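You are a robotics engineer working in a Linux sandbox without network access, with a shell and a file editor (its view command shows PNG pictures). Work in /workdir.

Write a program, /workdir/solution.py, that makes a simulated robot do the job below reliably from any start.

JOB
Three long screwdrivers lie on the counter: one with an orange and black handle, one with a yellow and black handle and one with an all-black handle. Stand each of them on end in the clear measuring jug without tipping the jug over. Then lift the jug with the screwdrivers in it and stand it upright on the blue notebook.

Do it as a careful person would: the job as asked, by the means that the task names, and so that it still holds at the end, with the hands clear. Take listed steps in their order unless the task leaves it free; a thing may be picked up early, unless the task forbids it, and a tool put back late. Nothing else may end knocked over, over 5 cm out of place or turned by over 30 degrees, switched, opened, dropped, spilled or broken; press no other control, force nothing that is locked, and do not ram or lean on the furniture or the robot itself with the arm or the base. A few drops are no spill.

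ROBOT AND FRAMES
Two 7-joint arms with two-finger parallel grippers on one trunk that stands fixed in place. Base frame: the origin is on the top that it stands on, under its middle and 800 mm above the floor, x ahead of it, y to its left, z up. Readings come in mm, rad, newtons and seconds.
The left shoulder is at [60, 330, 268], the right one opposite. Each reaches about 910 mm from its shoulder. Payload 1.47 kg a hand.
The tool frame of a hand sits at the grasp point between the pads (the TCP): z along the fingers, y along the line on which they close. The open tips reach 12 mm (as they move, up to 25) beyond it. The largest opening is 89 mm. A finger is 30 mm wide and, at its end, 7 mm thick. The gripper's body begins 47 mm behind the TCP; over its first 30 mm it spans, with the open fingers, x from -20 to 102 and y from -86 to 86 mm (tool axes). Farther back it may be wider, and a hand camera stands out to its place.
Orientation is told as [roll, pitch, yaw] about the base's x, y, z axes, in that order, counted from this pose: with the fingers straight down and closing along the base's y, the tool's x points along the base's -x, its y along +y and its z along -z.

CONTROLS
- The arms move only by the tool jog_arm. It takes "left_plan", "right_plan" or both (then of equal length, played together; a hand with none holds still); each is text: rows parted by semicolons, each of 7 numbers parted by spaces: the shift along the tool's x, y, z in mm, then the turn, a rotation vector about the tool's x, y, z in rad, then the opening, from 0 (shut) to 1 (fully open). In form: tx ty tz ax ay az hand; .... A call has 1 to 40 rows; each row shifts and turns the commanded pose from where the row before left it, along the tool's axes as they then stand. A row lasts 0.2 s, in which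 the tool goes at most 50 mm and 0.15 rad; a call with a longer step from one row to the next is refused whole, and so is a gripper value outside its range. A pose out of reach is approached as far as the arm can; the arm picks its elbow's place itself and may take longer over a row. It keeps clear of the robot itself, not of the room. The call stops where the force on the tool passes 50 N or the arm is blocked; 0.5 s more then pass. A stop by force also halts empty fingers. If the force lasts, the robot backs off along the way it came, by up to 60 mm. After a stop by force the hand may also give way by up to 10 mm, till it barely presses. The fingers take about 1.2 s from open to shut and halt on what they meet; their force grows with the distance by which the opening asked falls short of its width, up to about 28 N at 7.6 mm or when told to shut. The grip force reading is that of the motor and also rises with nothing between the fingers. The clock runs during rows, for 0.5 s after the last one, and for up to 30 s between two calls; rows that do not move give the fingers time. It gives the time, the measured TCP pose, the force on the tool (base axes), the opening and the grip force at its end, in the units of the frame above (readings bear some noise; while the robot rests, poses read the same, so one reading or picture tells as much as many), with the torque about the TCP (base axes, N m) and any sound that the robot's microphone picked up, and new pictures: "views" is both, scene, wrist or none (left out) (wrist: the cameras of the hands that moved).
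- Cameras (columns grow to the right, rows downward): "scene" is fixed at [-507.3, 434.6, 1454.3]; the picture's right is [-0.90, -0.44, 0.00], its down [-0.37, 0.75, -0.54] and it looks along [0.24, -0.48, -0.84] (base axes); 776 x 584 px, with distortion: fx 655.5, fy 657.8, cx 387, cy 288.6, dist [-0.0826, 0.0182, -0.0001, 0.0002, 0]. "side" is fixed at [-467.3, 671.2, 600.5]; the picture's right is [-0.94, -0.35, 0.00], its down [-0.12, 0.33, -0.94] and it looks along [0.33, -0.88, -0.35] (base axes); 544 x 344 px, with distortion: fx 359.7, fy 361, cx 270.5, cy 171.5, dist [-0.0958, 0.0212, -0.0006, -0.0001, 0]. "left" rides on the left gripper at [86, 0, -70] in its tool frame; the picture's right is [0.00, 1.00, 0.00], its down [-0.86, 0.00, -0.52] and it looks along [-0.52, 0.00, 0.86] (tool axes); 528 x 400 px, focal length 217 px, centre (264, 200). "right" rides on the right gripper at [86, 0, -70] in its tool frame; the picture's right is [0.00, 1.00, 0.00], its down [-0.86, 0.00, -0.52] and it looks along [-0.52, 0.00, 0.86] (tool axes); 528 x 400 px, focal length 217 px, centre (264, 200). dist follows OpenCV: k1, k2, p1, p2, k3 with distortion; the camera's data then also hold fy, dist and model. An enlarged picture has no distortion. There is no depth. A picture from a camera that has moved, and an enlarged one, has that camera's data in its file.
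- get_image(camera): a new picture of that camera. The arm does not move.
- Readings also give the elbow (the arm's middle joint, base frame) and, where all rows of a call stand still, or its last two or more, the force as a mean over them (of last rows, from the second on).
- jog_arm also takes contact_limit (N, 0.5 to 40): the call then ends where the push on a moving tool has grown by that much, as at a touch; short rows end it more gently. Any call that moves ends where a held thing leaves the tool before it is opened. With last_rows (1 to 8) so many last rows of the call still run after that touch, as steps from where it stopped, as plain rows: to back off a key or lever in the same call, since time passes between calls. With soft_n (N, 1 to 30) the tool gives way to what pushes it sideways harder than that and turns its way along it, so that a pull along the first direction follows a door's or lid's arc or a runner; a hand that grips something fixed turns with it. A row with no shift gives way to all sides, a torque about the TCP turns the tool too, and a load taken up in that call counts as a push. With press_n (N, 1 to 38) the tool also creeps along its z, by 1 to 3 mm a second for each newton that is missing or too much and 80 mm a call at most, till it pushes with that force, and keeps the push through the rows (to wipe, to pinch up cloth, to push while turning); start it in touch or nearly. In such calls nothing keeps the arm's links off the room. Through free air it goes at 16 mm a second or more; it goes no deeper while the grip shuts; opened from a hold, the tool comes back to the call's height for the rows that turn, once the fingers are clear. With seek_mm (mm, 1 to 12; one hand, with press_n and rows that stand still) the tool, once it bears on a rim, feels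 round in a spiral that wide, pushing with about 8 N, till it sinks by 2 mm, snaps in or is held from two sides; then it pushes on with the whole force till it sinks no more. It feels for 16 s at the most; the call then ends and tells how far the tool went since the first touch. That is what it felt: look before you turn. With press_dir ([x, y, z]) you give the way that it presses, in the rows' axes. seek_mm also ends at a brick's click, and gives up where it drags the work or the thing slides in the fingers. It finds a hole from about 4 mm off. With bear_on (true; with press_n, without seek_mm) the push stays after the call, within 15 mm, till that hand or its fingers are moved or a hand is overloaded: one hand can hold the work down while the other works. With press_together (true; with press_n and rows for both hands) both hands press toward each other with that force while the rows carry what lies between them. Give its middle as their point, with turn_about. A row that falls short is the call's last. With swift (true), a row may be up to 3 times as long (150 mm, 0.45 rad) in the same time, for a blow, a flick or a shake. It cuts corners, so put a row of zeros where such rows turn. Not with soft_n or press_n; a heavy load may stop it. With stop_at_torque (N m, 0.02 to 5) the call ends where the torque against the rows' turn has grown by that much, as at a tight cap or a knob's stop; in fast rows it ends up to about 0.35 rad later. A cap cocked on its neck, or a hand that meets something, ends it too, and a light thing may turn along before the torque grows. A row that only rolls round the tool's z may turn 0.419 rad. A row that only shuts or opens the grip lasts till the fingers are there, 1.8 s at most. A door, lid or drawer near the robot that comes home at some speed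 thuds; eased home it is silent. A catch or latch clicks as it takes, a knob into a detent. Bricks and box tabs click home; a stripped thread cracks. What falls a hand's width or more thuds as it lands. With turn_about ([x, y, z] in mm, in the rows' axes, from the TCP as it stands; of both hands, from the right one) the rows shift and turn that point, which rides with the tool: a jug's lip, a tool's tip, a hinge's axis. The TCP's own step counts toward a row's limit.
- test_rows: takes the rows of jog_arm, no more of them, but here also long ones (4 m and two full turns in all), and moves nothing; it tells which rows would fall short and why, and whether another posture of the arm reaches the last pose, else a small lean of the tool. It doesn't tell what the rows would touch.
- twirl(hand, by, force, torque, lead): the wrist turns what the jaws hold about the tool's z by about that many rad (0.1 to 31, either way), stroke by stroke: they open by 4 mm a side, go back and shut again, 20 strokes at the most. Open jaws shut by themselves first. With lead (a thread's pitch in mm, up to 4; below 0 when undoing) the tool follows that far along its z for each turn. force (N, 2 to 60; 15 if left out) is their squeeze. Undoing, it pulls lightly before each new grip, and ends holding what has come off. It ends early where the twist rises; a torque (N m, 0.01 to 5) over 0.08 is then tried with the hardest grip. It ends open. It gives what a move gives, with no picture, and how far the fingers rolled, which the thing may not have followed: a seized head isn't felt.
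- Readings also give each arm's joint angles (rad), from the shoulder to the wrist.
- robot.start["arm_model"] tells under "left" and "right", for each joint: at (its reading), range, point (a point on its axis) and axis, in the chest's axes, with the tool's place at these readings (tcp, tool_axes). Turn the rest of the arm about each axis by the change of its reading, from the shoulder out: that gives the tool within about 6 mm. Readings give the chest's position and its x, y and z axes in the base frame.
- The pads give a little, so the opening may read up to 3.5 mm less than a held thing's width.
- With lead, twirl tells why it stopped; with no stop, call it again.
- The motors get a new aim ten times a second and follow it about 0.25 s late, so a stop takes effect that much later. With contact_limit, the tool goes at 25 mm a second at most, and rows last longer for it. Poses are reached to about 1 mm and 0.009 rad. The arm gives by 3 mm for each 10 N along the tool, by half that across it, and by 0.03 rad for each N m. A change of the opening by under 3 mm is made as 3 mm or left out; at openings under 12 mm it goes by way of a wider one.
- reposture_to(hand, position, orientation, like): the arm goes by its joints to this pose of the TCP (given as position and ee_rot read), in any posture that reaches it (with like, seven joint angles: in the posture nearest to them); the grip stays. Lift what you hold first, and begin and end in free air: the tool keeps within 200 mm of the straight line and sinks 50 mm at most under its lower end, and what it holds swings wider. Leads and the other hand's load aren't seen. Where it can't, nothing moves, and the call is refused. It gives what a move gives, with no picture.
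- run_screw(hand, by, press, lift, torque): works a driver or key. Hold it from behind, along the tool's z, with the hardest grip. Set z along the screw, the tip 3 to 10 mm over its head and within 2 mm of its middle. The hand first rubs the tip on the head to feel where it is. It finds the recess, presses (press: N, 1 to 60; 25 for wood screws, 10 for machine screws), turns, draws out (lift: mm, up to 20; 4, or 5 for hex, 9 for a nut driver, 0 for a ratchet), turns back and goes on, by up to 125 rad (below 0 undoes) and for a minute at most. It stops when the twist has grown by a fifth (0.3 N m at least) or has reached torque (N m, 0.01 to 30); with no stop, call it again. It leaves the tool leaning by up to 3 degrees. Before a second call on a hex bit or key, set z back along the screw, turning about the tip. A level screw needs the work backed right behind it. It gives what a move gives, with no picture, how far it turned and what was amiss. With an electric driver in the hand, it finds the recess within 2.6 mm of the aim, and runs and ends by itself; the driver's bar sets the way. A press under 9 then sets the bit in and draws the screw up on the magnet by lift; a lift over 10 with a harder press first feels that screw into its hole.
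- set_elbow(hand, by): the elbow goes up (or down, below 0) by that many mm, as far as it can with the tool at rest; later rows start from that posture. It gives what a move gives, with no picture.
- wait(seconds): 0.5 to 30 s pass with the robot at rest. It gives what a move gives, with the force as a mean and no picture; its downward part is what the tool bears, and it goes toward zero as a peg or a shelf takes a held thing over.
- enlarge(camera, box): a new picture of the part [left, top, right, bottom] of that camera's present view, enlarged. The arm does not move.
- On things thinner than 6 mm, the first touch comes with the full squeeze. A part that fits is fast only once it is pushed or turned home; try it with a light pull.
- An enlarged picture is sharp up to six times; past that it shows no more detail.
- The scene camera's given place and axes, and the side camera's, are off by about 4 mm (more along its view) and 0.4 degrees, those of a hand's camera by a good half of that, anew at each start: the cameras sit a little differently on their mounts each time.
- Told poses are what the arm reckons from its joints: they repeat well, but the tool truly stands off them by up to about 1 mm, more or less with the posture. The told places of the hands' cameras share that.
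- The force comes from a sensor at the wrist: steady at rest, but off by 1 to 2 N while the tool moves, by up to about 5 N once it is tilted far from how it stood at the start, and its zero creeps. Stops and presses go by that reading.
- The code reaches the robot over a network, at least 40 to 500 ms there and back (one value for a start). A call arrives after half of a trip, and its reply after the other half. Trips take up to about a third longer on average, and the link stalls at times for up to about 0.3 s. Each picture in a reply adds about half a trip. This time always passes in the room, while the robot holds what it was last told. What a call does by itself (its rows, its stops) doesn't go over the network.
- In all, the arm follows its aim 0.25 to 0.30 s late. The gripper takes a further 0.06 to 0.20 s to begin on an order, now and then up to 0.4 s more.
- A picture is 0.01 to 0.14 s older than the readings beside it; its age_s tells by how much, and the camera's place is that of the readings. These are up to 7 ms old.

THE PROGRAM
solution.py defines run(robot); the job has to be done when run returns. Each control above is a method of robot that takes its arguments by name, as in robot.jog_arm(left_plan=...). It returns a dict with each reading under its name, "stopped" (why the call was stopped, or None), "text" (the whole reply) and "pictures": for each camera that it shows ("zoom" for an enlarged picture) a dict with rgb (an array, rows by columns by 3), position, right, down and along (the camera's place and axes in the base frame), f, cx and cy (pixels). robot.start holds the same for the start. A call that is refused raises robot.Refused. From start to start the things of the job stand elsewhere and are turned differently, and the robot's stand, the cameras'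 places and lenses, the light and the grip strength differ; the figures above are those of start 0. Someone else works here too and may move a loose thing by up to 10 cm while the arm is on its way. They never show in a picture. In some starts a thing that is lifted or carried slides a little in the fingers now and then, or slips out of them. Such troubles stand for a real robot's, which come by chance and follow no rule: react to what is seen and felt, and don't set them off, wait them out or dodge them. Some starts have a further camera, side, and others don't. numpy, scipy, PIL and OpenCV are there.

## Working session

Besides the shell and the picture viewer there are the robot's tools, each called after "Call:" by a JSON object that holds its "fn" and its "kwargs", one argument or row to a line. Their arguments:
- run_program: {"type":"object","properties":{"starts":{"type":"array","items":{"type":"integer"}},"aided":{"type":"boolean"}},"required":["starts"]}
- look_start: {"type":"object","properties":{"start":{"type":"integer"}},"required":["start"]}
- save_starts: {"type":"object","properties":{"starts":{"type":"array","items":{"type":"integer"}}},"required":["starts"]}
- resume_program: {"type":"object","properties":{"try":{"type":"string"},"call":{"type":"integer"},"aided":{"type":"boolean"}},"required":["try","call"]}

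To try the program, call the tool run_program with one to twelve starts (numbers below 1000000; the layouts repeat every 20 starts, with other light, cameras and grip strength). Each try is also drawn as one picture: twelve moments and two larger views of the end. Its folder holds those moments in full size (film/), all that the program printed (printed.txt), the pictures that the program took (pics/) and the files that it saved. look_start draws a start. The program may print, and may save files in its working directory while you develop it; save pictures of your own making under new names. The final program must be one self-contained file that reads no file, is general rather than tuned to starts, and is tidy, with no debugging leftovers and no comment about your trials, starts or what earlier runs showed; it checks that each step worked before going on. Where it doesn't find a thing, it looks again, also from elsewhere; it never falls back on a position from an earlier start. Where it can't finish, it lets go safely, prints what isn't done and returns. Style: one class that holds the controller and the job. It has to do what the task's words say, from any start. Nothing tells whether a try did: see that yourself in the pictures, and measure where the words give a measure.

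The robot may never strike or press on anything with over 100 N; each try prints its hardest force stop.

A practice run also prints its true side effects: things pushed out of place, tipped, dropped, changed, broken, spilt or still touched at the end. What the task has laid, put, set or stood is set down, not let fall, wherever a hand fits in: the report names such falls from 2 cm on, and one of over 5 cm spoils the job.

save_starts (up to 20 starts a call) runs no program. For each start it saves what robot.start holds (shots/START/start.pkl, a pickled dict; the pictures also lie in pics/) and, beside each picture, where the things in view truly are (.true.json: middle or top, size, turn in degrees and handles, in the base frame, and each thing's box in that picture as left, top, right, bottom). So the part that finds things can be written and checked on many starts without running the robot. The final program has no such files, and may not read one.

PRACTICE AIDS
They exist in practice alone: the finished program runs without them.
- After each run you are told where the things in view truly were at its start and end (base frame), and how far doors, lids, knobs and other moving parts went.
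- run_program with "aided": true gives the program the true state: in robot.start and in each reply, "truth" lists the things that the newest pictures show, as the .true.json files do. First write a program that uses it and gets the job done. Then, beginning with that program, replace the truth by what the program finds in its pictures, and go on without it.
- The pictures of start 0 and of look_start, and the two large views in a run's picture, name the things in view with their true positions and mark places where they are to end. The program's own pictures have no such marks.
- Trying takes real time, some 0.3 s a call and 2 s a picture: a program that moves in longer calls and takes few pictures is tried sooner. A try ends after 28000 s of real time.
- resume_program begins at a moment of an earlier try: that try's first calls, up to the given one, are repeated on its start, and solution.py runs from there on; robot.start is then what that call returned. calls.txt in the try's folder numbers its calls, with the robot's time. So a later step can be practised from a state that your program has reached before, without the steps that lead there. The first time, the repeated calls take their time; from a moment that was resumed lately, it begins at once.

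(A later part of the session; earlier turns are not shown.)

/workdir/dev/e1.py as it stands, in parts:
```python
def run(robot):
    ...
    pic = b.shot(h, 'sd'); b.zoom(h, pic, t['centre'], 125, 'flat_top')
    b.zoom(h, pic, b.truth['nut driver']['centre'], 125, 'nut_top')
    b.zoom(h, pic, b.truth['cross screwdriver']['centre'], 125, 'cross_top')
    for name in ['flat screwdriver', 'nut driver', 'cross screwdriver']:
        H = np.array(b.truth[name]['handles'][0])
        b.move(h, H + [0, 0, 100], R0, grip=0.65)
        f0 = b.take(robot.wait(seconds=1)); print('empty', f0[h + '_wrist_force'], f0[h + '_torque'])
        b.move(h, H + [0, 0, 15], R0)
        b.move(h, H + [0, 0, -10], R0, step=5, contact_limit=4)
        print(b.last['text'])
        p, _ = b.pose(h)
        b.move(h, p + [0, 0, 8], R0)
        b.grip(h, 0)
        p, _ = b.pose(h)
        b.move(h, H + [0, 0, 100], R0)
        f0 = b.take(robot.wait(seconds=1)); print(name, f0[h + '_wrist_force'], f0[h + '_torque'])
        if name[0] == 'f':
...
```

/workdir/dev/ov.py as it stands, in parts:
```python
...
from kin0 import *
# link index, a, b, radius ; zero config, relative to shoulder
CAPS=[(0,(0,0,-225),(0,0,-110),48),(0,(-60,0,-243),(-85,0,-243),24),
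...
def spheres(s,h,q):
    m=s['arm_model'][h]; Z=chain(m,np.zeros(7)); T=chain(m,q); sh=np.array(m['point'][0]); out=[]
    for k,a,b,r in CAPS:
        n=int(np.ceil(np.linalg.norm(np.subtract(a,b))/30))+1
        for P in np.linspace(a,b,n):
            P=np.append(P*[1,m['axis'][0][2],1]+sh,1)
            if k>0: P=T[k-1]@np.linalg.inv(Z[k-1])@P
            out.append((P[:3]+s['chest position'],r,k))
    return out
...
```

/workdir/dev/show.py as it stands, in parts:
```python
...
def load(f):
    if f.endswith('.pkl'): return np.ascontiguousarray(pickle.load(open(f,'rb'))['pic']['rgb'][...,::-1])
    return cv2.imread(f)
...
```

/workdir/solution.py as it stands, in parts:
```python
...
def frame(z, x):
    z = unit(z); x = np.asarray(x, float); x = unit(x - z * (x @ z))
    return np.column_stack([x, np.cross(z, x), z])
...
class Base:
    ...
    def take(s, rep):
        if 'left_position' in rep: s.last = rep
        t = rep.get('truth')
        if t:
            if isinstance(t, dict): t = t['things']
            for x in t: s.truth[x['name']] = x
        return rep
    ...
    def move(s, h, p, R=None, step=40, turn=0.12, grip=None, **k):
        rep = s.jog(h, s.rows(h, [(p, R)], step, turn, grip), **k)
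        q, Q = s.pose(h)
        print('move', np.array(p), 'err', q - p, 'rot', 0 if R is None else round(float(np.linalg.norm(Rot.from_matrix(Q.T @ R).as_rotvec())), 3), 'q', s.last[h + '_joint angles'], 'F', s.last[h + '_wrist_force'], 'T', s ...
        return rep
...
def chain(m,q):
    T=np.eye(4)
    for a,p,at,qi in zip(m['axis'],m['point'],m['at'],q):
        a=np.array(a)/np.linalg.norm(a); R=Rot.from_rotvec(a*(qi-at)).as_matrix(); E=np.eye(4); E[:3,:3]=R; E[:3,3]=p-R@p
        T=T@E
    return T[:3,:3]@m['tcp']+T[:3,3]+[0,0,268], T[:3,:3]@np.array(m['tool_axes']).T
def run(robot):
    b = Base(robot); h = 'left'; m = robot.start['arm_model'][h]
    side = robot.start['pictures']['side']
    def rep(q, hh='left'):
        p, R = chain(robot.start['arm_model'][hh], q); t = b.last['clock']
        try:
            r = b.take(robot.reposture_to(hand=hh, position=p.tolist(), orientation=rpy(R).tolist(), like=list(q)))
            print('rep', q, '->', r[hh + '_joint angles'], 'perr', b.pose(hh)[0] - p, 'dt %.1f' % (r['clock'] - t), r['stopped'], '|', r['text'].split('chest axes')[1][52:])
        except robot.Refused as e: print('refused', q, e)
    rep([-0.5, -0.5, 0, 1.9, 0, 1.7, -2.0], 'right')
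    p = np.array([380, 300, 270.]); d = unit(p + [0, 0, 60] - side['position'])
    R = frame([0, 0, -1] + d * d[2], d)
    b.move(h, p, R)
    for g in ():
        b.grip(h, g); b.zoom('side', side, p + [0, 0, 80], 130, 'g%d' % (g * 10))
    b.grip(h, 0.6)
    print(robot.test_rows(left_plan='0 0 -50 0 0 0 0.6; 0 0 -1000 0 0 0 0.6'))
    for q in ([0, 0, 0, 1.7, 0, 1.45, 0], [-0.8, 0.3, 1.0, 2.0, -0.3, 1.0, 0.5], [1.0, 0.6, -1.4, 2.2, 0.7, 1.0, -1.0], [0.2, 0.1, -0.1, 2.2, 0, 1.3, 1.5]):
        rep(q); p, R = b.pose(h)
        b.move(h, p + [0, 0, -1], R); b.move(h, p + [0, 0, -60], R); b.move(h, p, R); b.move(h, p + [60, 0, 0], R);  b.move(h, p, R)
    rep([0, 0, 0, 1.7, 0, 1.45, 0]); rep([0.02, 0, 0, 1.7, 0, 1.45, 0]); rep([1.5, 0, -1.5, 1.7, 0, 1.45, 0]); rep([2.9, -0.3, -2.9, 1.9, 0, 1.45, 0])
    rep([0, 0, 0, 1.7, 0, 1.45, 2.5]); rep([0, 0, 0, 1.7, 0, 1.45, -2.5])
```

View /workdir/my/a.png

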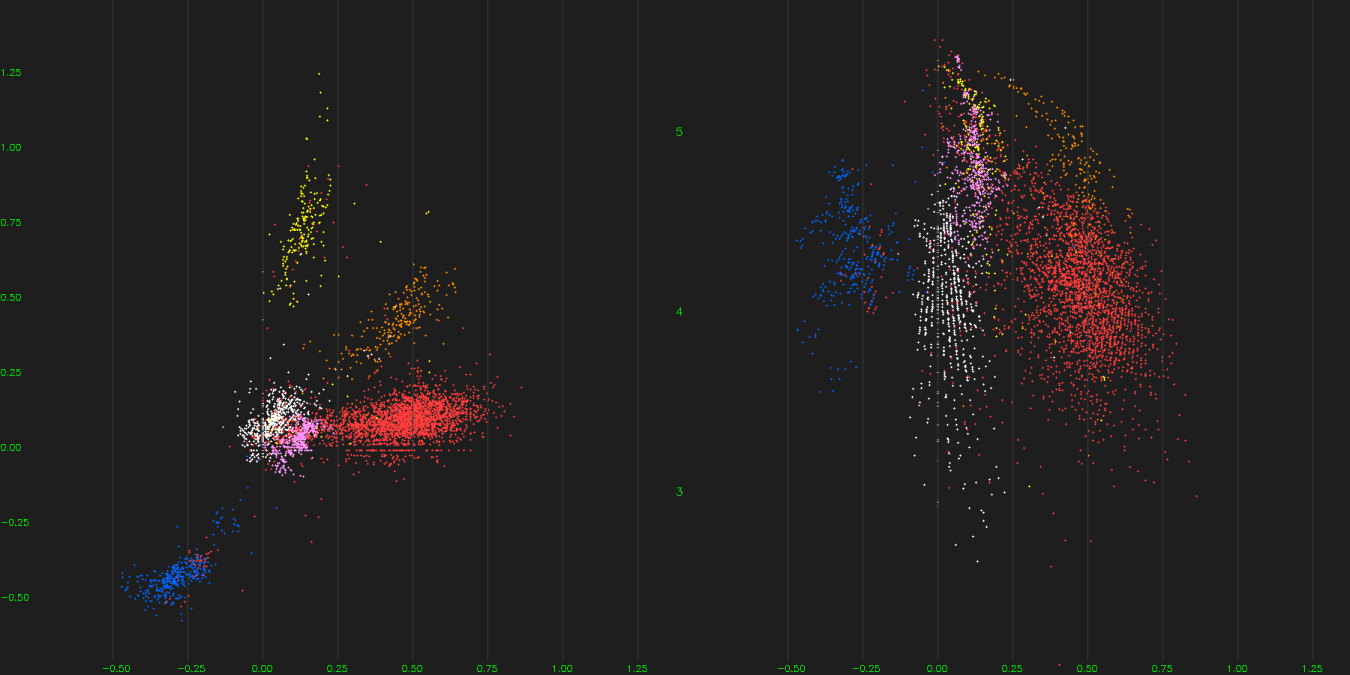

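```bash
cd /workdir
mkdir -p src; cat > src/1_head.py <<'EOF'
"""Stand three screwdrivers in the measuring jug, then stand the jug on the notebook.

Things are found by fitting their shapes to the pictures. Each screwdriver is taken near the butt, lowered
tip first until it touches the jug's floor, and left leaning on the rim. The jug is then pinched at a free
part of its wall and carried low. All moves are planned against a sphere model of the robot and a height
map of the counter. Lengths are in mm, angles in rad, and poses are 4 x 4 matrices in the base frame.
"""
import itertools

import cv2
import numpy as np
from scipy import ndimage
from scipy.spatial.transform import Rotation

UP = np.array([0.0, 0.0, 1.0])
HANDS = ("left", "right")
NO_SPHERES = np.zeros((0, 4))

# The robot. Capsules are (end, end, radius); the arm's are given per link for the right arm at zero
# joint angles, from the shoulder. The left arm is its mirror image.
TOOL_AT_REST = np.diag([-1.0, 1.0, -1.0])
FULL_GAP = 89.0
CAMERA_IN_TOOL = np.array([86.0, 0.0, -70.0])
JOINT_LEVERS = np.array([600.0, 600.0, 450.0, 500.0, 250.0, 300.0, 150.0])
LINK_CAPSULES = {
    0: [((0, 0, -232), (0, 0, -110), 48), ((-55, 0, -243), (-80, 0, -243), 24)],
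    1: [((0, 0, -75), (0, 0, 0), 50), ((0, 30, 0), (0, 30, 0), 52)],
    2: [((0, 75, 0), (0, 80, 100), 50), ((0, 40, 108), (0, 0, 115), 50), ((0, 0, 150), (0, 0, 190), 48)],
    3: [((10, 0, 225), (20, 0, 260), 47), ((52, 0, 293), (52, 0, 293), 47)],
    4: [((52, -34, 293), (52, -68, 293), 47), ((32, -67, 316), (-25, -65, 385), 46),
        ((-25, -32, 392), (-25, 0, 400), 45), ((-25, 0, 440), (-25, 0, 480), 44)],
    5: [((-25, -15, 505), (-25, -58, 575), 40), ((-25, -60, 605), (-25, -62, 635), 40)],
    6: [((-25, 0, 635), (-101, 0, 630), 44), ((-101, 0, 660), (-101, 0, 720), 42)],
}
MAST_CAPSULES = [((0, 0, 25), (0, 0, 60), 50), ((-90, 0, 100), (50, 0, 100), 40), ((0, 0, 100), (-162, 0, 695), 26),
                 ((-162, 0, 695), (-164, 0, 860), 30), ((-190, -50, 865), (-190, 50, 865), 60)]
HAND_BODY = np.array([(0, -24, -72, 29), (0, 24, -72, 29), (0, 0, -70, 27), (0, -20, -100, 33), (0, 20, -100, 33),
                      (0, -14, -128, 35), (0, 14, -128, 35), (0, -45, -166, 13), (0, 45, -166, 13),
                      (-45, 0, -92, 22), (-45, 0, -112, 22), (45, 0, -115, 10), (62, 0, -102, 10),
                      (86, 0, -84, 21)], float)
FINGER_SPHERES = 18
SELF_MARGIN = 8.0
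ARM_MARGIN = 12.0
TRAVEL_MARGIN = 25.0

# The things. A screwdriver's pose is (butt, unit axis towards the tip); stations are counted from the butt.
DRIVERS = {
    "orange": {"length": 204.0, "shaft": 3.0, "end": 3.0, "station": 32.0},
    "yellow": {"length": 214.0, "shaft": 3.0, "end": 3.0, "station": 36.0},
    "black": {"length": 229.0, "shaft": 4.5, "end": 7.0, "station": 40.0},
}
HANDLE_PROFILE = ([0, 4, 10, 45, 80, 100, 106], [7, 13, 16.5, 16.5, 13, 13, 9])
LYING_HEIGHT = 15.5
# The jug's pose is (x, y, direction of its handle, height of its foot).
JUG_HEIGHT, JUG_FLOOR, RIM_RADIUS, FOOT_RADIUS = 145.0, 3.0, 59.0, 49.0
JUG_CAPSULES = [((68, 0, 127), (88, 0, 125), 12), ((93, 0, 112), (93, 0, 42), 12),
                ((-56, -20, 141), (-68, 0, 141), 5), ((-56, 20, 141), (-68, 0, 141), 5)]
NOTEBOOK_HALF, NOTEBOOK_TOP = np.array([77.5, 105.0]), 13.0

# The map of the room.
CELL, MAP_HALF, MAP_TOP, FLAT_CLUTTER = 10.0, 1100.0, 200.0, 20.0
END_WALL_GAP = 85.0


def unit(vectors):
    vectors = np.asarray(vectors, float)
    return vectors / np.maximum(np.linalg.norm(vectors, axis=-1, keepdims=True), 1e-9)


def heading(angles):
    angles = np.asarray(angles, float)
    return np.stack([np.cos(angles), np.sin(angles), np.zeros_like(angles)], -1)


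def bearing(vectors):
    return np.arctan2(vectors[..., 1], vectors[..., 0])


def angle_between(a, b):
    return np.abs((a - b + np.pi) % (2 * np.pi) - np.pi)


def lattice(*values):
    return np.array(list(itertools.product(*values)), float)


def ramp(values, zero, one):
    return np.clip((values - zero) / (one - zero), 0.0, 1.0)


def make_pose(origin, z_axis, x_hint):
    """Poses with the given z axes and with x axes as near to the hints as can be."""
    origin, z_axis, x_hint = np.broadcast_arrays(origin, unit(z_axis), x_hint)
    y_axis = unit(np.cross(z_axis, x_hint))
    pose = np.zeros(origin.shape[:-1] + (4, 4))
    pose[..., :3, :] = np.stack([np.cross(y_axis, z_axis), y_axis, z_axis, origin], -1)
    pose[..., 3, 3] = 1.0
    return pose


def shifted(pose, shift):
    pose = np.array(pose)
    pose[..., :3, 3] += shift
    return pose


def placed(pose, spheres):
    """Spheres (x, y, z, radius), given in a pose's frame, in the frame that the pose is given in."""
    centres = spheres[:, :3] @ np.swapaxes(pose[..., :3, :3], -1, -2) + pose[..., None, :3, 3]
    return np.concatenate([centres, np.broadcast_to(spheres[:, 3:], centres.shape[:-1] + (1,))], -1)


def capsule_spheres(capsules):
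    rows = []
    for start, end, radius in capsules:
        count = int(np.ceil(np.linalg.norm(np.subtract(end, start)) / (0.9 * radius + 3))) + 1
        rows += [(*centre, radius) for centre in np.linspace(start, end, count)]
    return np.array(rows)


def sphere_gaps(spheres, others):
    """The distance from each sphere's surface to the nearest surface among the others."""
    spheres, others = spheres.astype(np.float32), others.astype(np.float32)
    a, b = spheres[..., :3], others[..., :3]
    squares = a @ (-2 * np.swapaxes(b, -1, -2)) + (a * a).sum(-1)[..., None] + (b * b).sum(-1)[..., None, :]
    return (np.sqrt(np.abs(squares)) - others[..., None, :, 3]).min(-1, initial=1e3) - spheres[..., 3]


def refine(score, guess, steps, rounds=6):
    """Climb from a guess to the nearest peak of a score that takes many parameter rows at once."""
    offsets = lattice(*[(0, -1, 1)] * len(guess)) * steps
    for _ in range(rounds):
        for _ in range(3):
            values = score(guess + offsets)
            guess = guess + offsets[values.argmax()]
            if values.argmax() == 0:
                break
        offsets = offsets * 0.55
    return guess, values.max()


class ScrewdriverJob:
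    """The controller and the job. A step that fails raises RuntimeError and is tried anew by its caller."""

    def __init__(self, robot):
        self.robot = robot
        self.readings = dict(robot.start)
        self.random = np.random.default_rng(0)
        self.arms = {hand: self.read_arm(hand) for hand in HANDS}
        self.opening = {hand: FULL_GAP for hand in HANDS}
        self.load = {hand: NO_SPHERES for hand in HANDS}
        self.lying, self.standing = {}, {}
        self.jug = self.notebook = None
        ticks = np.arange(-MAP_HALF, MAP_HALF + 1, CELL)
        self.cells = lattice(ticks, ticks, [0]).reshape(len(ticks), len(ticks), 3)
        self.heights = np.full(self.cells.shape[:2], MAP_TOP)
        self.counter = np.zeros(self.cells.shape[:2], bool)
        self.clutter_distance = None
        self.walls = []

EOF
cat > src/2_motion.py <<'EOF'
    # ------------------------------------------------------------------ readings and kinematics

    def call(self, control, **arguments):
        reply = getattr(self.robot, control)(**arguments)
        self.readings.update(reply)
        return reply

    def joints(self, hand):
        return np.array(self.readings[hand + "_joint angles"], float)

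    def gap(self, hand):
        return self.readings[hand + "_finger_gap"]

    def pose(self, hand):
        pose = np.eye(4)
        pose[:3, :3] = Rotation.from_euler("xyz", self.readings[hand + "_ee_rot"]).as_matrix() @ TOOL_AT_REST
        pose[:3, 3] = self.readings[hand + "_position"]
        return pose

    def borne_weight(self, hand):
        return -self.call("wait", seconds=0.6)[hand + "_wrist_force"][2]

    def read_arm(self, hand):
        """The arm's joint screws, limits and link spheres, all in the base frame at the model's readings."""
        model = self.robot.start["arm_model"][hand]
        axes, points = unit(model["axis"]), np.array(model["point"]) + self.robot.start["chest position"]
        twists = np.zeros((7, 4, 4))
        twists[:, :3, :3] = np.cross(np.eye(3), axes[:, None])
        twists[:, :3, 3] = np.cross(points, axes)
        tool = make_pose(np.add(model["tcp"], self.robot.start["chest position"]), model["tool_axes"][2],
                         model["tool_axes"][0])
        limits = np.array(model["range"]) + [0.1, -0.1]
        limits[3, 0] = 0.6
        arm = {"axes": axes, "points": points, "twists": twists, "tool": tool, "at": np.array(model["at"]),
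               "limits": limits, "shoulder": points[0]}
        upright = self.link_frames(arm, np.zeros(7))
        arm["links"] = [placed(np.linalg.inv(upright[link]),
                               capsule_spheres(capsules) * [1, np.sign(axes[0, 2]), 1, 1] + [*points[0], 0])
                        for link, capsules in LINK_CAPSULES.items()]
        arm["first"] = np.cumsum([0] + [len(spheres) for spheres in arm["links"]])
        return arm

    @staticmethod
    def link_frames(arm, joints):
        """How each of the seven links has moved, and as an eighth frame the tool's pose."""
        turn = (joints - arm["at"])[..., None, None]
        steps = np.eye(4) + np.sin(turn) * arm["twists"] + (1 - np.cos(turn)) * (arm["twists"] @ arm["twists"])
        frames = [np.broadcast_to(np.eye(4), joints.shape[:-1] + (4, 4))]
        for joint in range(7):
            frames.append(frames[-1] @ steps[..., joint, :, :])
        frames[7] = frames[7] @ arm["tool"]
        return np.stack(frames, -3)

    def tool_pose(self, hand, joints):
        return self.link_frames(self.arms[hand], joints)[..., 7, :, :]

    def jacobian(self, hand, joints):
        """The tool's poses and Jacobians, with shifts counted in units of 300 mm."""
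        arm = self.arms[hand]
        frames = self.link_frames(arm, joints)
        axes = (frames[:, :7, :3, :3] @ arm["axes"][..., None])[..., 0]
        points = (frames[:, :7, :3, :3] @ arm["points"][..., None])[..., 0] + frames[:, :7, :3, 3]
        shifts = np.cross(axes, frames[:, 7:, :3, 3] - points) / 300
        return frames[:, 7], np.concatenate([shifts, axes], -1).swapaxes(1, 2)

    def solve(self, hand, goals, seeds, rounds):
        """Joint angles near the seeds that reach the goal poses, and which of them do."""
        low, high = self.arms[hand]["limits"].T
        joints, errors = np.array(seeds), np.ones(len(seeds))
        active = np.arange(len(seeds))
        for _ in range(rounds):
            poses, jacobians = self.jacobian(hand, joints[active])
            turns = Rotation.from_matrix(goals[active, :3, :3] @ poses[:, :3, :3].swapaxes(1, 2)).as_rotvec()
            error = np.concatenate([(goals[active, :3, 3] - poses[:, :3, 3]) / 300, turns], -1)
            errors[active] = np.linalg.norm(error, axis=1)
            going = errors[active] > 1e-3
            active, error, jacobians = active[going], error[going], jacobians[going]
            if not len(active):
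                break
            damping = (1e-3 + 0.03 * errors[active, None, None]) * np.eye(6)
            step = jacobians.swapaxes(1, 2) @ np.linalg.solve(jacobians @ jacobians.swapaxes(1, 2) + damping,
                                                              error[..., None])
            joints[active] = np.clip(joints[active] + np.clip(step[..., 0], -0.5, 0.5), low, high)
        return joints, errors < 4e-3

    # ------------------------------------------------------------------ shapes and clearances

    @staticmethod
    def hand_spheres(gap):
        """The hand in the tool's frame; the fingers come first."""
        half, reach = gap / 2, 25 - 13 * (min(gap, FULL_GAP) / FULL_GAP) ** 2.7
        finger = [(x, half + 3.5, reach - 4, 4) for x in (-11.5, 0, 11.5)]
        finger += [(x, half + 6, reach - back, 7) for x in (-8.5, 8.5) for back in (15, 30)]
        finger += [(x, half + 10, reach - 46, 10) for x in (-6, 6)]
        knuckle = [(0, half + 25, reach - 61, 12), (0, 42 + 0.39 * gap, reach - 69 - 0.14 * gap, 12)]
        parts = [np.array(part) * [1, side, 1, 1] for part in (finger, knuckle) for side in (-1, 1)]
        return np.vstack(parts + [HAND_BODY])

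    @staticmethod
    def driver_spheres(name, driver):
        size = DRIVERS[name]
        handle, shaft = np.arange(15.0, 100, 13.5), np.linspace(112, size["length"] - size["end"], 14)
        radii = np.r_[np.interp(handle, *HANDLE_PROFILE) + 0.5, np.full(14, size["shaft"] + 1)]
        radii[-3:] = size["end"] + 1
        return np.c_[driver[0] + np.r_[handle, shaft][:, None] * driver[1], radii]

    @staticmethod
    def jug_pose(jug):
        return make_pose([jug[0], jug[1], jug[3]], UP, heading(jug[2]))

    def jug_spheres(self):
        """The jug and what stands in it, as a load."""
        rings = [np.c_[heading(np.arange(12) * np.pi / 6) * (radius - 15) + height * UP, np.full(12, 17.0)]
                 for radius, height in ((FOOT_RADIUS, 17), (54, 70), (RIM_RADIUS, 130))]
        body = placed(self.jug_pose(self.jug), np.vstack(rings + [capsule_spheres(JUG_CAPSULES)]))
        return np.vstack([body] + [self.driver_spheres(*item) for item in self.standing.items()])

    def arm_spheres(self, hand, joints, tool_spheres):
        arm = self.arms[hand]
        frames = self.link_frames(arm, joints)
        return np.concatenate([placed(frames[..., link, :, :], spheres)
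                               for link, spheres in enumerate(arm["links"] + [tool_spheres])], -2)

    def present_spheres(self, hand):
        return self.arm_spheres(hand, self.joints(hand), self.hand_spheres(self.gap(hand)))

    def room_gaps(self, hand, spheres, without=(), low=False):
        """Each sphere's clearance from all but this arm. With low, the counter's top is left out."""
        other = HANDS[hand == "left"]
        solids = [capsule_spheres(MAST_CAPSULES), self.present_spheres(other)]
        solids += [self.driver_spheres(name, driver) for name, driver in self.lying.items() if name not in without]
        centres, radii = spheres[..., :3], spheres[..., 3]
        distance = np.full(radii.shape, 1e3)
        if self.jug is not None and "jug" not in without:
            solids += [placed(self.jug_pose(self.jug), capsule_spheres(JUG_CAPSULES))]
            solids += [self.driver_spheres(*item) for item in self.standing.items()]
            height = centres[..., 2] - self.jug[3]
            level = np.clip(height, 0, JUG_HEIGHT)
            wall = FOOT_RADIUS + (RIM_RADIUS - FOOT_RADIUS) * level / JUG_HEIGHT
            distance = np.hypot(np.linalg.norm(centres[..., :2] - self.jug[:2], axis=-1) - wall, height - level) - 1.5
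        for normal, offset in self.walls:
            distance = np.minimum(distance, offset - centres @ normal)
        if not low:
            distance = np.minimum(distance, centres[..., 2] - FLAT_CLUTTER / 2)
        index = np.moveaxis((centres + [MAP_HALF, MAP_HALF, 0]) / CELL, -1, 0)
        distance = np.minimum(distance, ndimage.map_coordinates(self.clutter_distance, index, order=1, cval=1e3))
        solids, flat = np.vstack(solids), centres.reshape(-1, 3)
        near = (np.abs(solids[:, :3] - np.clip(solids[:, :3], flat.min(0), flat.max(0))) < 150).all(1)
        return np.minimum(distance - radii, sphere_gaps(spheres, solids[near]))

    def tool_clearance(self, hand, poses, tool_spheres, without=(), low=False):
        """The clearance of the hand and its load. With low, the fingers and the load may near the counter."""
        spheres = placed(poses, tool_spheres)
        gaps = self.room_gaps(hand, spheres, without, low).min(-1)
        if low:
            body = spheres[..., FINGER_SPHERES:len(self.hand_spheres(0)), :]
            gaps = np.minimum(gaps, (body[..., 2] - body[..., 3]).min(-1) - FLAT_CLUTTER / 2)
        return gaps

    def arm_clearance(self, hand, joints, tool_spheres):
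        """The links' clearance from the room, and the clearance of the whole arm from itself."""
        first = self.arms[hand]["first"]
        spheres = self.arm_spheres(hand, joints, tool_spheres)
        room = self.room_gaps(hand, spheres[..., first[2]:first[7], :]).min(-1) - ARM_MARGIN
        own = [sphere_gaps(spheres[..., first[outer]:, :], spheres[..., first[low]:first[high], :]).min(-1)
               for outer, low, high in ((4, 0, 2), (5, 2, 3), (6, 3, 4), (7, 4, 6))]
        return room, np.min(own, 0) - SELF_MARGIN

    def tool_spheres(self, hand):
        return np.vstack([self.hand_spheres(self.gap(hand)), self.load[hand]])

    # ------------------------------------------------------------------ planning

    def follow(self, hand, legs, starts, tool_spheres):
        """The cost of following each leg (a run of poses) from a posture; infinite where the arm cannot."""
        low, high = self.arms[hand]["limits"].T
        costs, joints = np.zeros(len(legs)), np.array(starts)
        alive = np.arange(len(legs))
        for step in range(legs.shape[1]):
            solved, reached = self.solve(hand, legs[alive, step], joints[alive], 12)
            reached &= np.abs(solved - joints[alive]).max(1) < 0.7
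            costs[alive[~reached]] = np.inf
            alive, solved = alive[reached], solved[reached]
            if not len(alive):
                break
            room, own = self.arm_clearance(hand, solved, tool_spheres)
            slack = np.minimum(solved - low, high - solved).min(1)
            agility = np.linalg.svd(self.jacobian(hand, solved)[1], compute_uv=False)[:, -1]
            cost = 2 * ramp(room, 50, 0) ** 2 + ramp(own, 20, 0) + 2 * ramp(slack, 0.25, 0) + 2 * ramp(agility, 0.2, 0.05)
            costs[alive] = np.maximum(costs[alive], np.where(np.minimum(room, own) > 0, cost, np.inf))
            joints[alive] = solved
            alive = alive[np.isfinite(costs[alive])]
            if not len(alive):
                break
        return costs

    def postures(self, hand, legs, tool_spheres, tries=14, travel=0.35):
        """For each leg the best posture to begin it in, with its cost including the way there."""
        arm, present = self.arms[hand], self.joints(hand)
        goals = np.repeat(legs, tries, 0)
        seeds = self.random.uniform([-3, -1.2, -3, 1.2, -2, 0.3, -3], [3, 1.2, 3, 2.8, 2, 2.2, 3], (len(goals), 7))
        outward = bearing(goals[:, 0, :3, 3] - arm["shoulder"]) * np.sign(arm["axes"][0, 2])
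        seeds[:, 2] = (outward - seeds[:, 0] + np.pi) % (2 * np.pi) - np.pi
        seeds[::tries] = present
        seeds[1::tries, :6] = present[:6]
        joints, reached = self.solve(hand, goals[:, 0], np.clip(seeds, *arm["limits"].T), 35)
        costs = np.full(len(goals), np.inf)
        if reached.any():
            costs[reached] = self.follow(hand, goals[reached], joints[reached], tool_spheres)
        elbow = placed(self.link_frames(arm, joints)[:, 3], np.c_[arm["points"][3:4], [0]])[:, 0, 2]
        costs += travel * np.linalg.norm((joints - present) * JOINT_LEVERS, axis=1) / 400 + ramp(elbow, 480, 250)
        best = costs.reshape(-1, tries).argmin(1) + np.arange(len(legs)) * tries
        return joints[best], costs[best]

    def ranked(self, hand, legs, costs, tool_spheres, count=40, travel=0.35):
        """The reachable ones among the cheapest legs, best first, as (cost, index, posture)."""
        order = np.argsort(costs)[:4 * count]
        order = order[np.isfinite(costs[order])]
        for batch in np.split(order, np.arange(count, len(order), count)):
            if len(batch):
                joints, extra = self.postures(hand, legs[batch], tool_spheres, travel=travel)
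                found = [item for item in zip(costs[batch] + extra, batch, joints) if np.isfinite(item[0])]
                if found:
                    return sorted(found, key=lambda item: item[0])
        return []

    @staticmethod
    def between(start, end):
        return np.linspace(start, end, int(np.linalg.norm((end - start) * JOINT_LEVERS) / 20) + 2)

    def route(self, hand, goal):
        """Postures that lead clear of everything to the goal (two random trees that meet), or None."""
        start, spheres = self.joints(hand), self.tool_spheres(hand)

        def margins(joints):
            poses = self.tool_pose(hand, joints)
            room, own = self.arm_clearance(hand, joints, spheres)
            return np.stack([self.tool_clearance(hand, poses, spheres), room, own], -1)

        ends = np.array([start, goal])
        wanted = np.array([TRAVEL_MARGIN, 10.0, 0.0])
        shortfall = np.maximum(wanted + 3 - margins(ends), 0)

        def clear_part(a, b):
            joints = self.between(a, b)
            nearness = ramp(np.linalg.norm((joints[:, None] - ends) * JOINT_LEVERS, axis=-1), 350, 100)
            blocked = (margins(joints) < wanted - (nearness[..., None] * shortfall).max(1)).any(1)
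            return joints[:blocked.argmax()] if blocked.any() else joints

        def is_clear(a, b):
            return len(clear_part(a, b)) == len(self.between(a, b))

        def grow(tree, target):
            nearest = min(tree, key=lambda path: np.linalg.norm((path[-1] - target) * JOINT_LEVERS))
            part = clear_part(nearest[-1], target)
            arrived = len(part) > 0 and np.allclose(part[-1], target)
            if arrived or len(part) > 5:
                tree.append(nearest + [part[-1 if arrived else -3]])
                return tree[-1], arrived
            return None, False

        if is_clear(start, goal):
            return [goal]
        trees, paths = ([[start]], [[goal]]), []
        for attempt in range(400):
            sample = start + (goal - start) * self.random.random() + self.random.normal(0, 0.25 + attempt / 150, 7)
            grown, _ = grow(trees[attempt % 2], np.clip(sample, *self.arms[hand]["limits"].T))
            if grown:
                met, arrived = grow(trees[1 - attempt % 2], grown[-1])
                if arrived:
                    paths.append(met + grown[-2::-1] if attempt % 2 else grown + met[-2::-1])
            if len(paths) >= 4 or (paths and attempt > 100):
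                break
        if not paths:
            return None
        path = min(paths, key=lambda path: np.linalg.norm(np.diff(path, axis=0) * JOINT_LEVERS, axis=1).sum())
        path = [point for a, b in zip(path, path[1:]) for point in np.linspace(a, b, 4)[1:]]
        corners = [start]
        while path:
            skip = next((k for k in range(len(path) - 1, 0, -1) if is_clear(corners[-1], path[k])), 0)
            corners.append(path[skip])
            path = path[skip + 1:]
        return corners[1:]

    # ------------------------------------------------------------------ moving

    def stride(self, hand, corner):
        """The farthest posture towards a corner to which the tool's way is nearly straight."""
        start = self.joints(hand)
        for share in (1.0, 0.5, 0.33, 0.25, 0.15):
            end = start + share * (corner - start)
            way = self.tool_pose(hand, np.linspace(start, end, 9))[:, :3, 3]
            bow = np.linalg.norm(way - np.linspace(way[0], way[-1], 9), axis=1).max()
            if bow < 100 and way[:, 2].min() > min(way[0, 2], way[-1, 2]) - 30 and np.abs(end - start).max() < 2.2:
                break
        return end, share == 1.0

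    def travel(self, hand, goal):
        """Go by the joints to a posture. Returns False if there is no way there."""
        for _ in range(4):
            corners = self.route(hand, goal)
            if corners is None:
                return False
            while corners:
                target, at_corner = self.stride(hand, corners[0])
                pose = self.tool_pose(hand, target)
                try:
                    reply = self.call("reposture_to", hand=hand, position=pose[:3, 3].tolist(), like=target.tolist(),
                                      orientation=Rotation.from_matrix(pose[:3, :3] @ TOOL_AT_REST).as_euler("xyz").tolist())
                except self.robot.Refused:
                    return False
                if reply["stopped"]:
                    raise RuntimeError(reply["stopped"])
                corners = corners[at_corner:]
                if corners and np.abs(self.joints(hand) - target).max() > 0.25:
                    break
            if not corners:
                return True
        return False

    def travel_to_best(self, hand, options):
        """Go to the first of the ranked options that there is a way to, and return its index."""
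        for _, index, posture in options[:6]:
            if self.travel(hand, posture):
                return index
        raise RuntimeError(f"the {hand} arm finds no way")

    def glide(self, hand, poses, step=25.0, touch=None):
        """Move the tool along straight lines through the poses. Returns why it stopped early, or None."""
        rows, present = [], self.pose(hand)
        for pose in poses:
            shift = pose[:3, 3] - present[:3, 3]
            turn = Rotation.from_matrix(present[:3, :3].T @ pose[:3, :3]).as_rotvec()
            count = int(max(np.linalg.norm(shift), np.linalg.norm(turn) * 250) / step) + 1
            for row in range(count):
                axes = present[:3, :3] @ Rotation.from_rotvec(turn * row / count).as_matrix()
                rows.append([*(shift @ axes / count), *(turn / count), self.opening[hand] / FULL_GAP])
            present = pose
        return self.play(hand, rows, **({"contact_limit": touch} if touch else {}))

    def play(self, hand, rows, **options):
        for first in range(0, len(rows), 40):
            plan = "; ".join(" ".join(f"{value:.4f}" for value in row) for row in rows[first:first + 40])
            stopped = self.call("jog_arm", **{hand + "_plan": plan}, **options)["stopped"]
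            if stopped:
                return stopped
        return None

    def set_opening(self, hand, gap):
        if gap != self.opening[hand]:
            self.opening[hand] = gap
            self.play(hand, [[0, 0, 0, 0, 0, 0, gap / FULL_GAP]])

EOF
```

```text
(no output)
```

```bash
cd /workdir && ls -R src dev | head -50 && cat src/1_head.py
```

```text
dev:
base.py
carve.py
col.py
e1.py
e2.py
kin0.py
ov.py
show.py

src:
1_head.py
2_motion.py
"""Stand three screwdrivers in the measuring jug, then stand the jug on the notebook.

Things are found by fitting their shapes to the pictures. Each screwdriver is taken near the butt, lowered
tip first until it touches the jug's floor, and left leaning on the rim. The jug is then pinched at a free
part of its wall and carried low. All moves are planned against a sphere model of the robot and a height
map of the counter. Lengths are in mm, angles in rad, and poses are 4 x 4 matrices in the base frame.
"""
import itertools

import cv2
import numpy as np
from scipy import ndimage
from scipy.spatial.transform import Rotation

UP = np.array([0.0, 0.0, 1.0])
HANDS = ("left", "right")
NO_SPHERES = np.zeros((0, 4))

# The robot. Capsules are (end, end, radius); the arm's are given per link for the right arm at zero
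# joint angles, from the shoulder. The left arm is its mirror image.
TOOL_AT_REST = np.diag([-1.0, 1.0, -1.0])
FULL_GAP = 89.0
CAMERA_IN_TOOL = np.array([86.0, 0.0, -70.0])
JOINT_LEVERS = np.array([600.0, 600.0, 450.0, 500.0, 250.0, 300.0, 150.0])
LINK_CAPSULES = {
    0: [((0, 0, -232), (0, 0, -110), 48), ((-55, 0, -243), (-80, 0, -243), 24)],
    1: [((0, 0, -75), (0, 0, 0), 50), ((0, 30, 0), (0, 30, 0), 52)],
    2: [((0, 75, 0), (0, 80, 100), 50), ((0, 40, 108), (0, 0, 115), 50), ((0, 0, 150), (0, 0, 190), 48)],
    3: [((10, 0, 225), (20, 0, 260), 47), ((52, 0, 293), (52, 0, 293), 47)],
    4: [((52, -34, 293), (52, -68, 293), 47), ((32, -67, 316), (-25, -65, 385), 46),
        ((-25, -32, 392), (-25, 0, 400), 45), ((-25, 0, 440), (-25, 0, 480), 44)],
    5: [((-25, -15, 505), (-25, -58, 575), 40), ((-25, -60, 605), (-25, -62, 635), 40)],
    6: [((-25, 0, 635), (-101, 0, 630), 44), ((-101, 0, 660), (-101, 0, 720), 42)],
}
MAST_CAPSULES = [((0, 0, 25), (0, 0, 60), 50), ((-90, 0, 100), (50, 0, 100), 40), ((0, 0, 100), (-162, 0, 695), 26),
                 ((-162, 0, 695), (-164, 0, 860), 30), ((-190, -50, 865), (-190, 50, 865), 60)]
HAND_BODY = np.array([(0, -24, -72, 29), (0, 24, -72, 29), (0, 0, -70, 27), (0, -20, -100, 33), (0, 20, -100, 33),
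                      (0, -14, -128, 35), (0, 14, -128, 35), (0, -45, -166, 13), (0, 45, -166, 13),
                      (-45, 0, -92, 22), (-45, 0, -112, 22), (45, 0, -115, 10), (62, 0, -102, 10),
                      (86, 0, -84, 21)], float)
FINGER_SPHERES = 18
SELF_MARGIN = 8.0
ARM_MARGIN = 12.0
TRAVEL_MARGIN = 25.0

# The things. A screwdriver's pose is (butt, unit axis towards the tip); stations are counted from the butt.
DRIVERS = {
    "orange": {"length": 204.0, "shaft": 3.0, "end": 3.0, "station": 32.0},
    "yellow": {"length": 214.0, "shaft": 3.0, "end": 3.0, "station": 36.0},
    "black": {"length": 229.0, "shaft": 4.5, "end": 7.0, "station": 40.0},
}
HANDLE_PROFILE = ([0, 4, 10, 45, 80, 100, 106], [7, 13, 16.5, 16.5, 13, 13, 9])
LYING_HEIGHT = 15.5
# The jug's pose is (x, y, direction of its handle, height of its foot).
JUG_HEIGHT, JUG_FLOOR, RIM_RADIUS, FOOT_RADIUS = 145.0, 3.0, 59.0, 49.0
JUG_CAPSULES = [((68, 0, 127), (88, 0, 125), 12), ((93, 0, 112), (93, 0, 42), 12),
                ((-56, -20, 141), (-68, 0, 141), 5), ((-56, 20, 141), (-68, 0, 141), 5)]
NOTEBOOK_HALF, NOTEBOOK_TOP = np.array([77.5, 105.0]), 13.0

# The map of the room.
CELL, MAP_HALF, MAP_TOP, FLAT_CLUTTER = 10.0, 1100.0, 200.0, 20.0
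END_WALL_GAP = 85.0


def unit(vectors):
    vectors = np.asarray(vectors, float)
    return vectors / np.maximum(np.linalg.norm(vectors, axis=-1, keepdims=True), 1e-9)


def heading(angles):
    angles = np.asarray(angles, float)
    return np.stack([np.cos(angles), np.sin(angles), np.zeros_like(angles)], -1)


def bearing(vectors):
    return np.arctan2(vectors[..., 1], vectors[..., 0])


def angle_between(a, b):
    return np.abs((a - b + np.pi) % (2 * np.pi) - np.pi)


def lattice(*values):
    return np.array(list(itertools.product(*values)), float)


def ramp(values, zero, one):
    return np.clip((values - zero) / (one - zero), 0.0, 1.0)


def make_pose(origin, z_axis, x_hint):
    """Poses with the given z axes and with x axes as near to the hints as can be."""
    origin, z_axis, x_hint = np.broadcast_arrays(origin, unit(z_axis), x_hint)
    y_axis = unit(np.cross(z_axis, x_hint))
    pose = np.zeros(origin.shape[:-1] + (4, 4))
    pose[..., :3, :] = np.stack([np.cross(y_axis, z_axis), y_axis, z_axis, origin], -1)
    pose[..., 3, 3] = 1.0
    return pose


def shifted(pose, shift):
    pose = np.array(pose)
    pose[..., :3, 3] += shift
    return pose


def placed(pose, spheres):
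    """Spheres (x, y, z, radius), given in a pose's frame, in the frame that the pose is given in."""
    centres = spheres[:, :3] @ np.swapaxes(pose[..., :3, :3], -1, -2) + pose[..., None, :3, 3]
    return np.concatenate([centres, np.broadcast_to(spheres[:, 3:], centres.shape[:-1] + (1,))], -1)


def capsule_spheres(capsules):
    rows = []
    for start, end, radius in capsules:
        count = int(np.ceil(np.linalg.norm(np.subtract(end, start)) / (0.9 * radius + 3))) + 1
        rows += [(*centre, radius) for centre in np.linspace(start, end, count)]
    return np.array(rows)


def sphere_gaps(spheres, others):
    """The distance from each sphere's surface to the nearest surface among the others."""
    spheres, others = spheres.astype(np.float32), others.astype(np.float32)
    a, b = spheres[..., :3], others[..., :3]
    squares = a @ (-2 * np.swapaxes(b, -1, -2)) + (a * a).sum(-1)[..., None] + (b * b).sum(-1)[..., None, :]
    return (np.sqrt(np.abs(squares)) - others[..., None, :, 3]).min(-1, initial=1e3) - spheres[..., 3]


def refine(score, guess, steps, rounds=6):
    """Climb from a guess to the nearest peak of a score that takes many parameter rows at once."""
    offsets = lattice(*[(0, -1, 1)] * len(guess)) * steps
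    for _ in range(rounds):
        for _ in range(3):
            values = score(guess + offsets)
            guess = guess + offsets[values.argmax()]
            if values.argmax() == 0:
                break
        offsets = offsets * 0.55
    return guess, values.max()


class ScrewdriverJob:
    """The controller and the job. A step that fails raises RuntimeError and is tried anew by its caller."""

    def __init__(self, robot):
        self.robot = robot
        self.readings = dict(robot.start)
        self.random = np.random.default_rng(0)
        self.arms = {hand: self.read_arm(hand) for hand in HANDS}
        self.opening = {hand: FULL_GAP for hand in HANDS}
        self.load = {hand: NO_SPHERES for hand in HANDS}
        self.lying, self.standing = {}, {}
        self.jug = self.notebook = None
        ticks = np.arange(-MAP_HALF, MAP_HALF + 1, CELL)
        self.cells = lattice(ticks, ticks, [0]).reshape(len(ticks), len(ticks), 3)
        self.heights = np.full(self.cells.shape[:2], MAP_TOP)
        self.counter = np.zeros(self.cells.shape[:2], bool)
        self.clutter_distance = None
        self.walls = []
```

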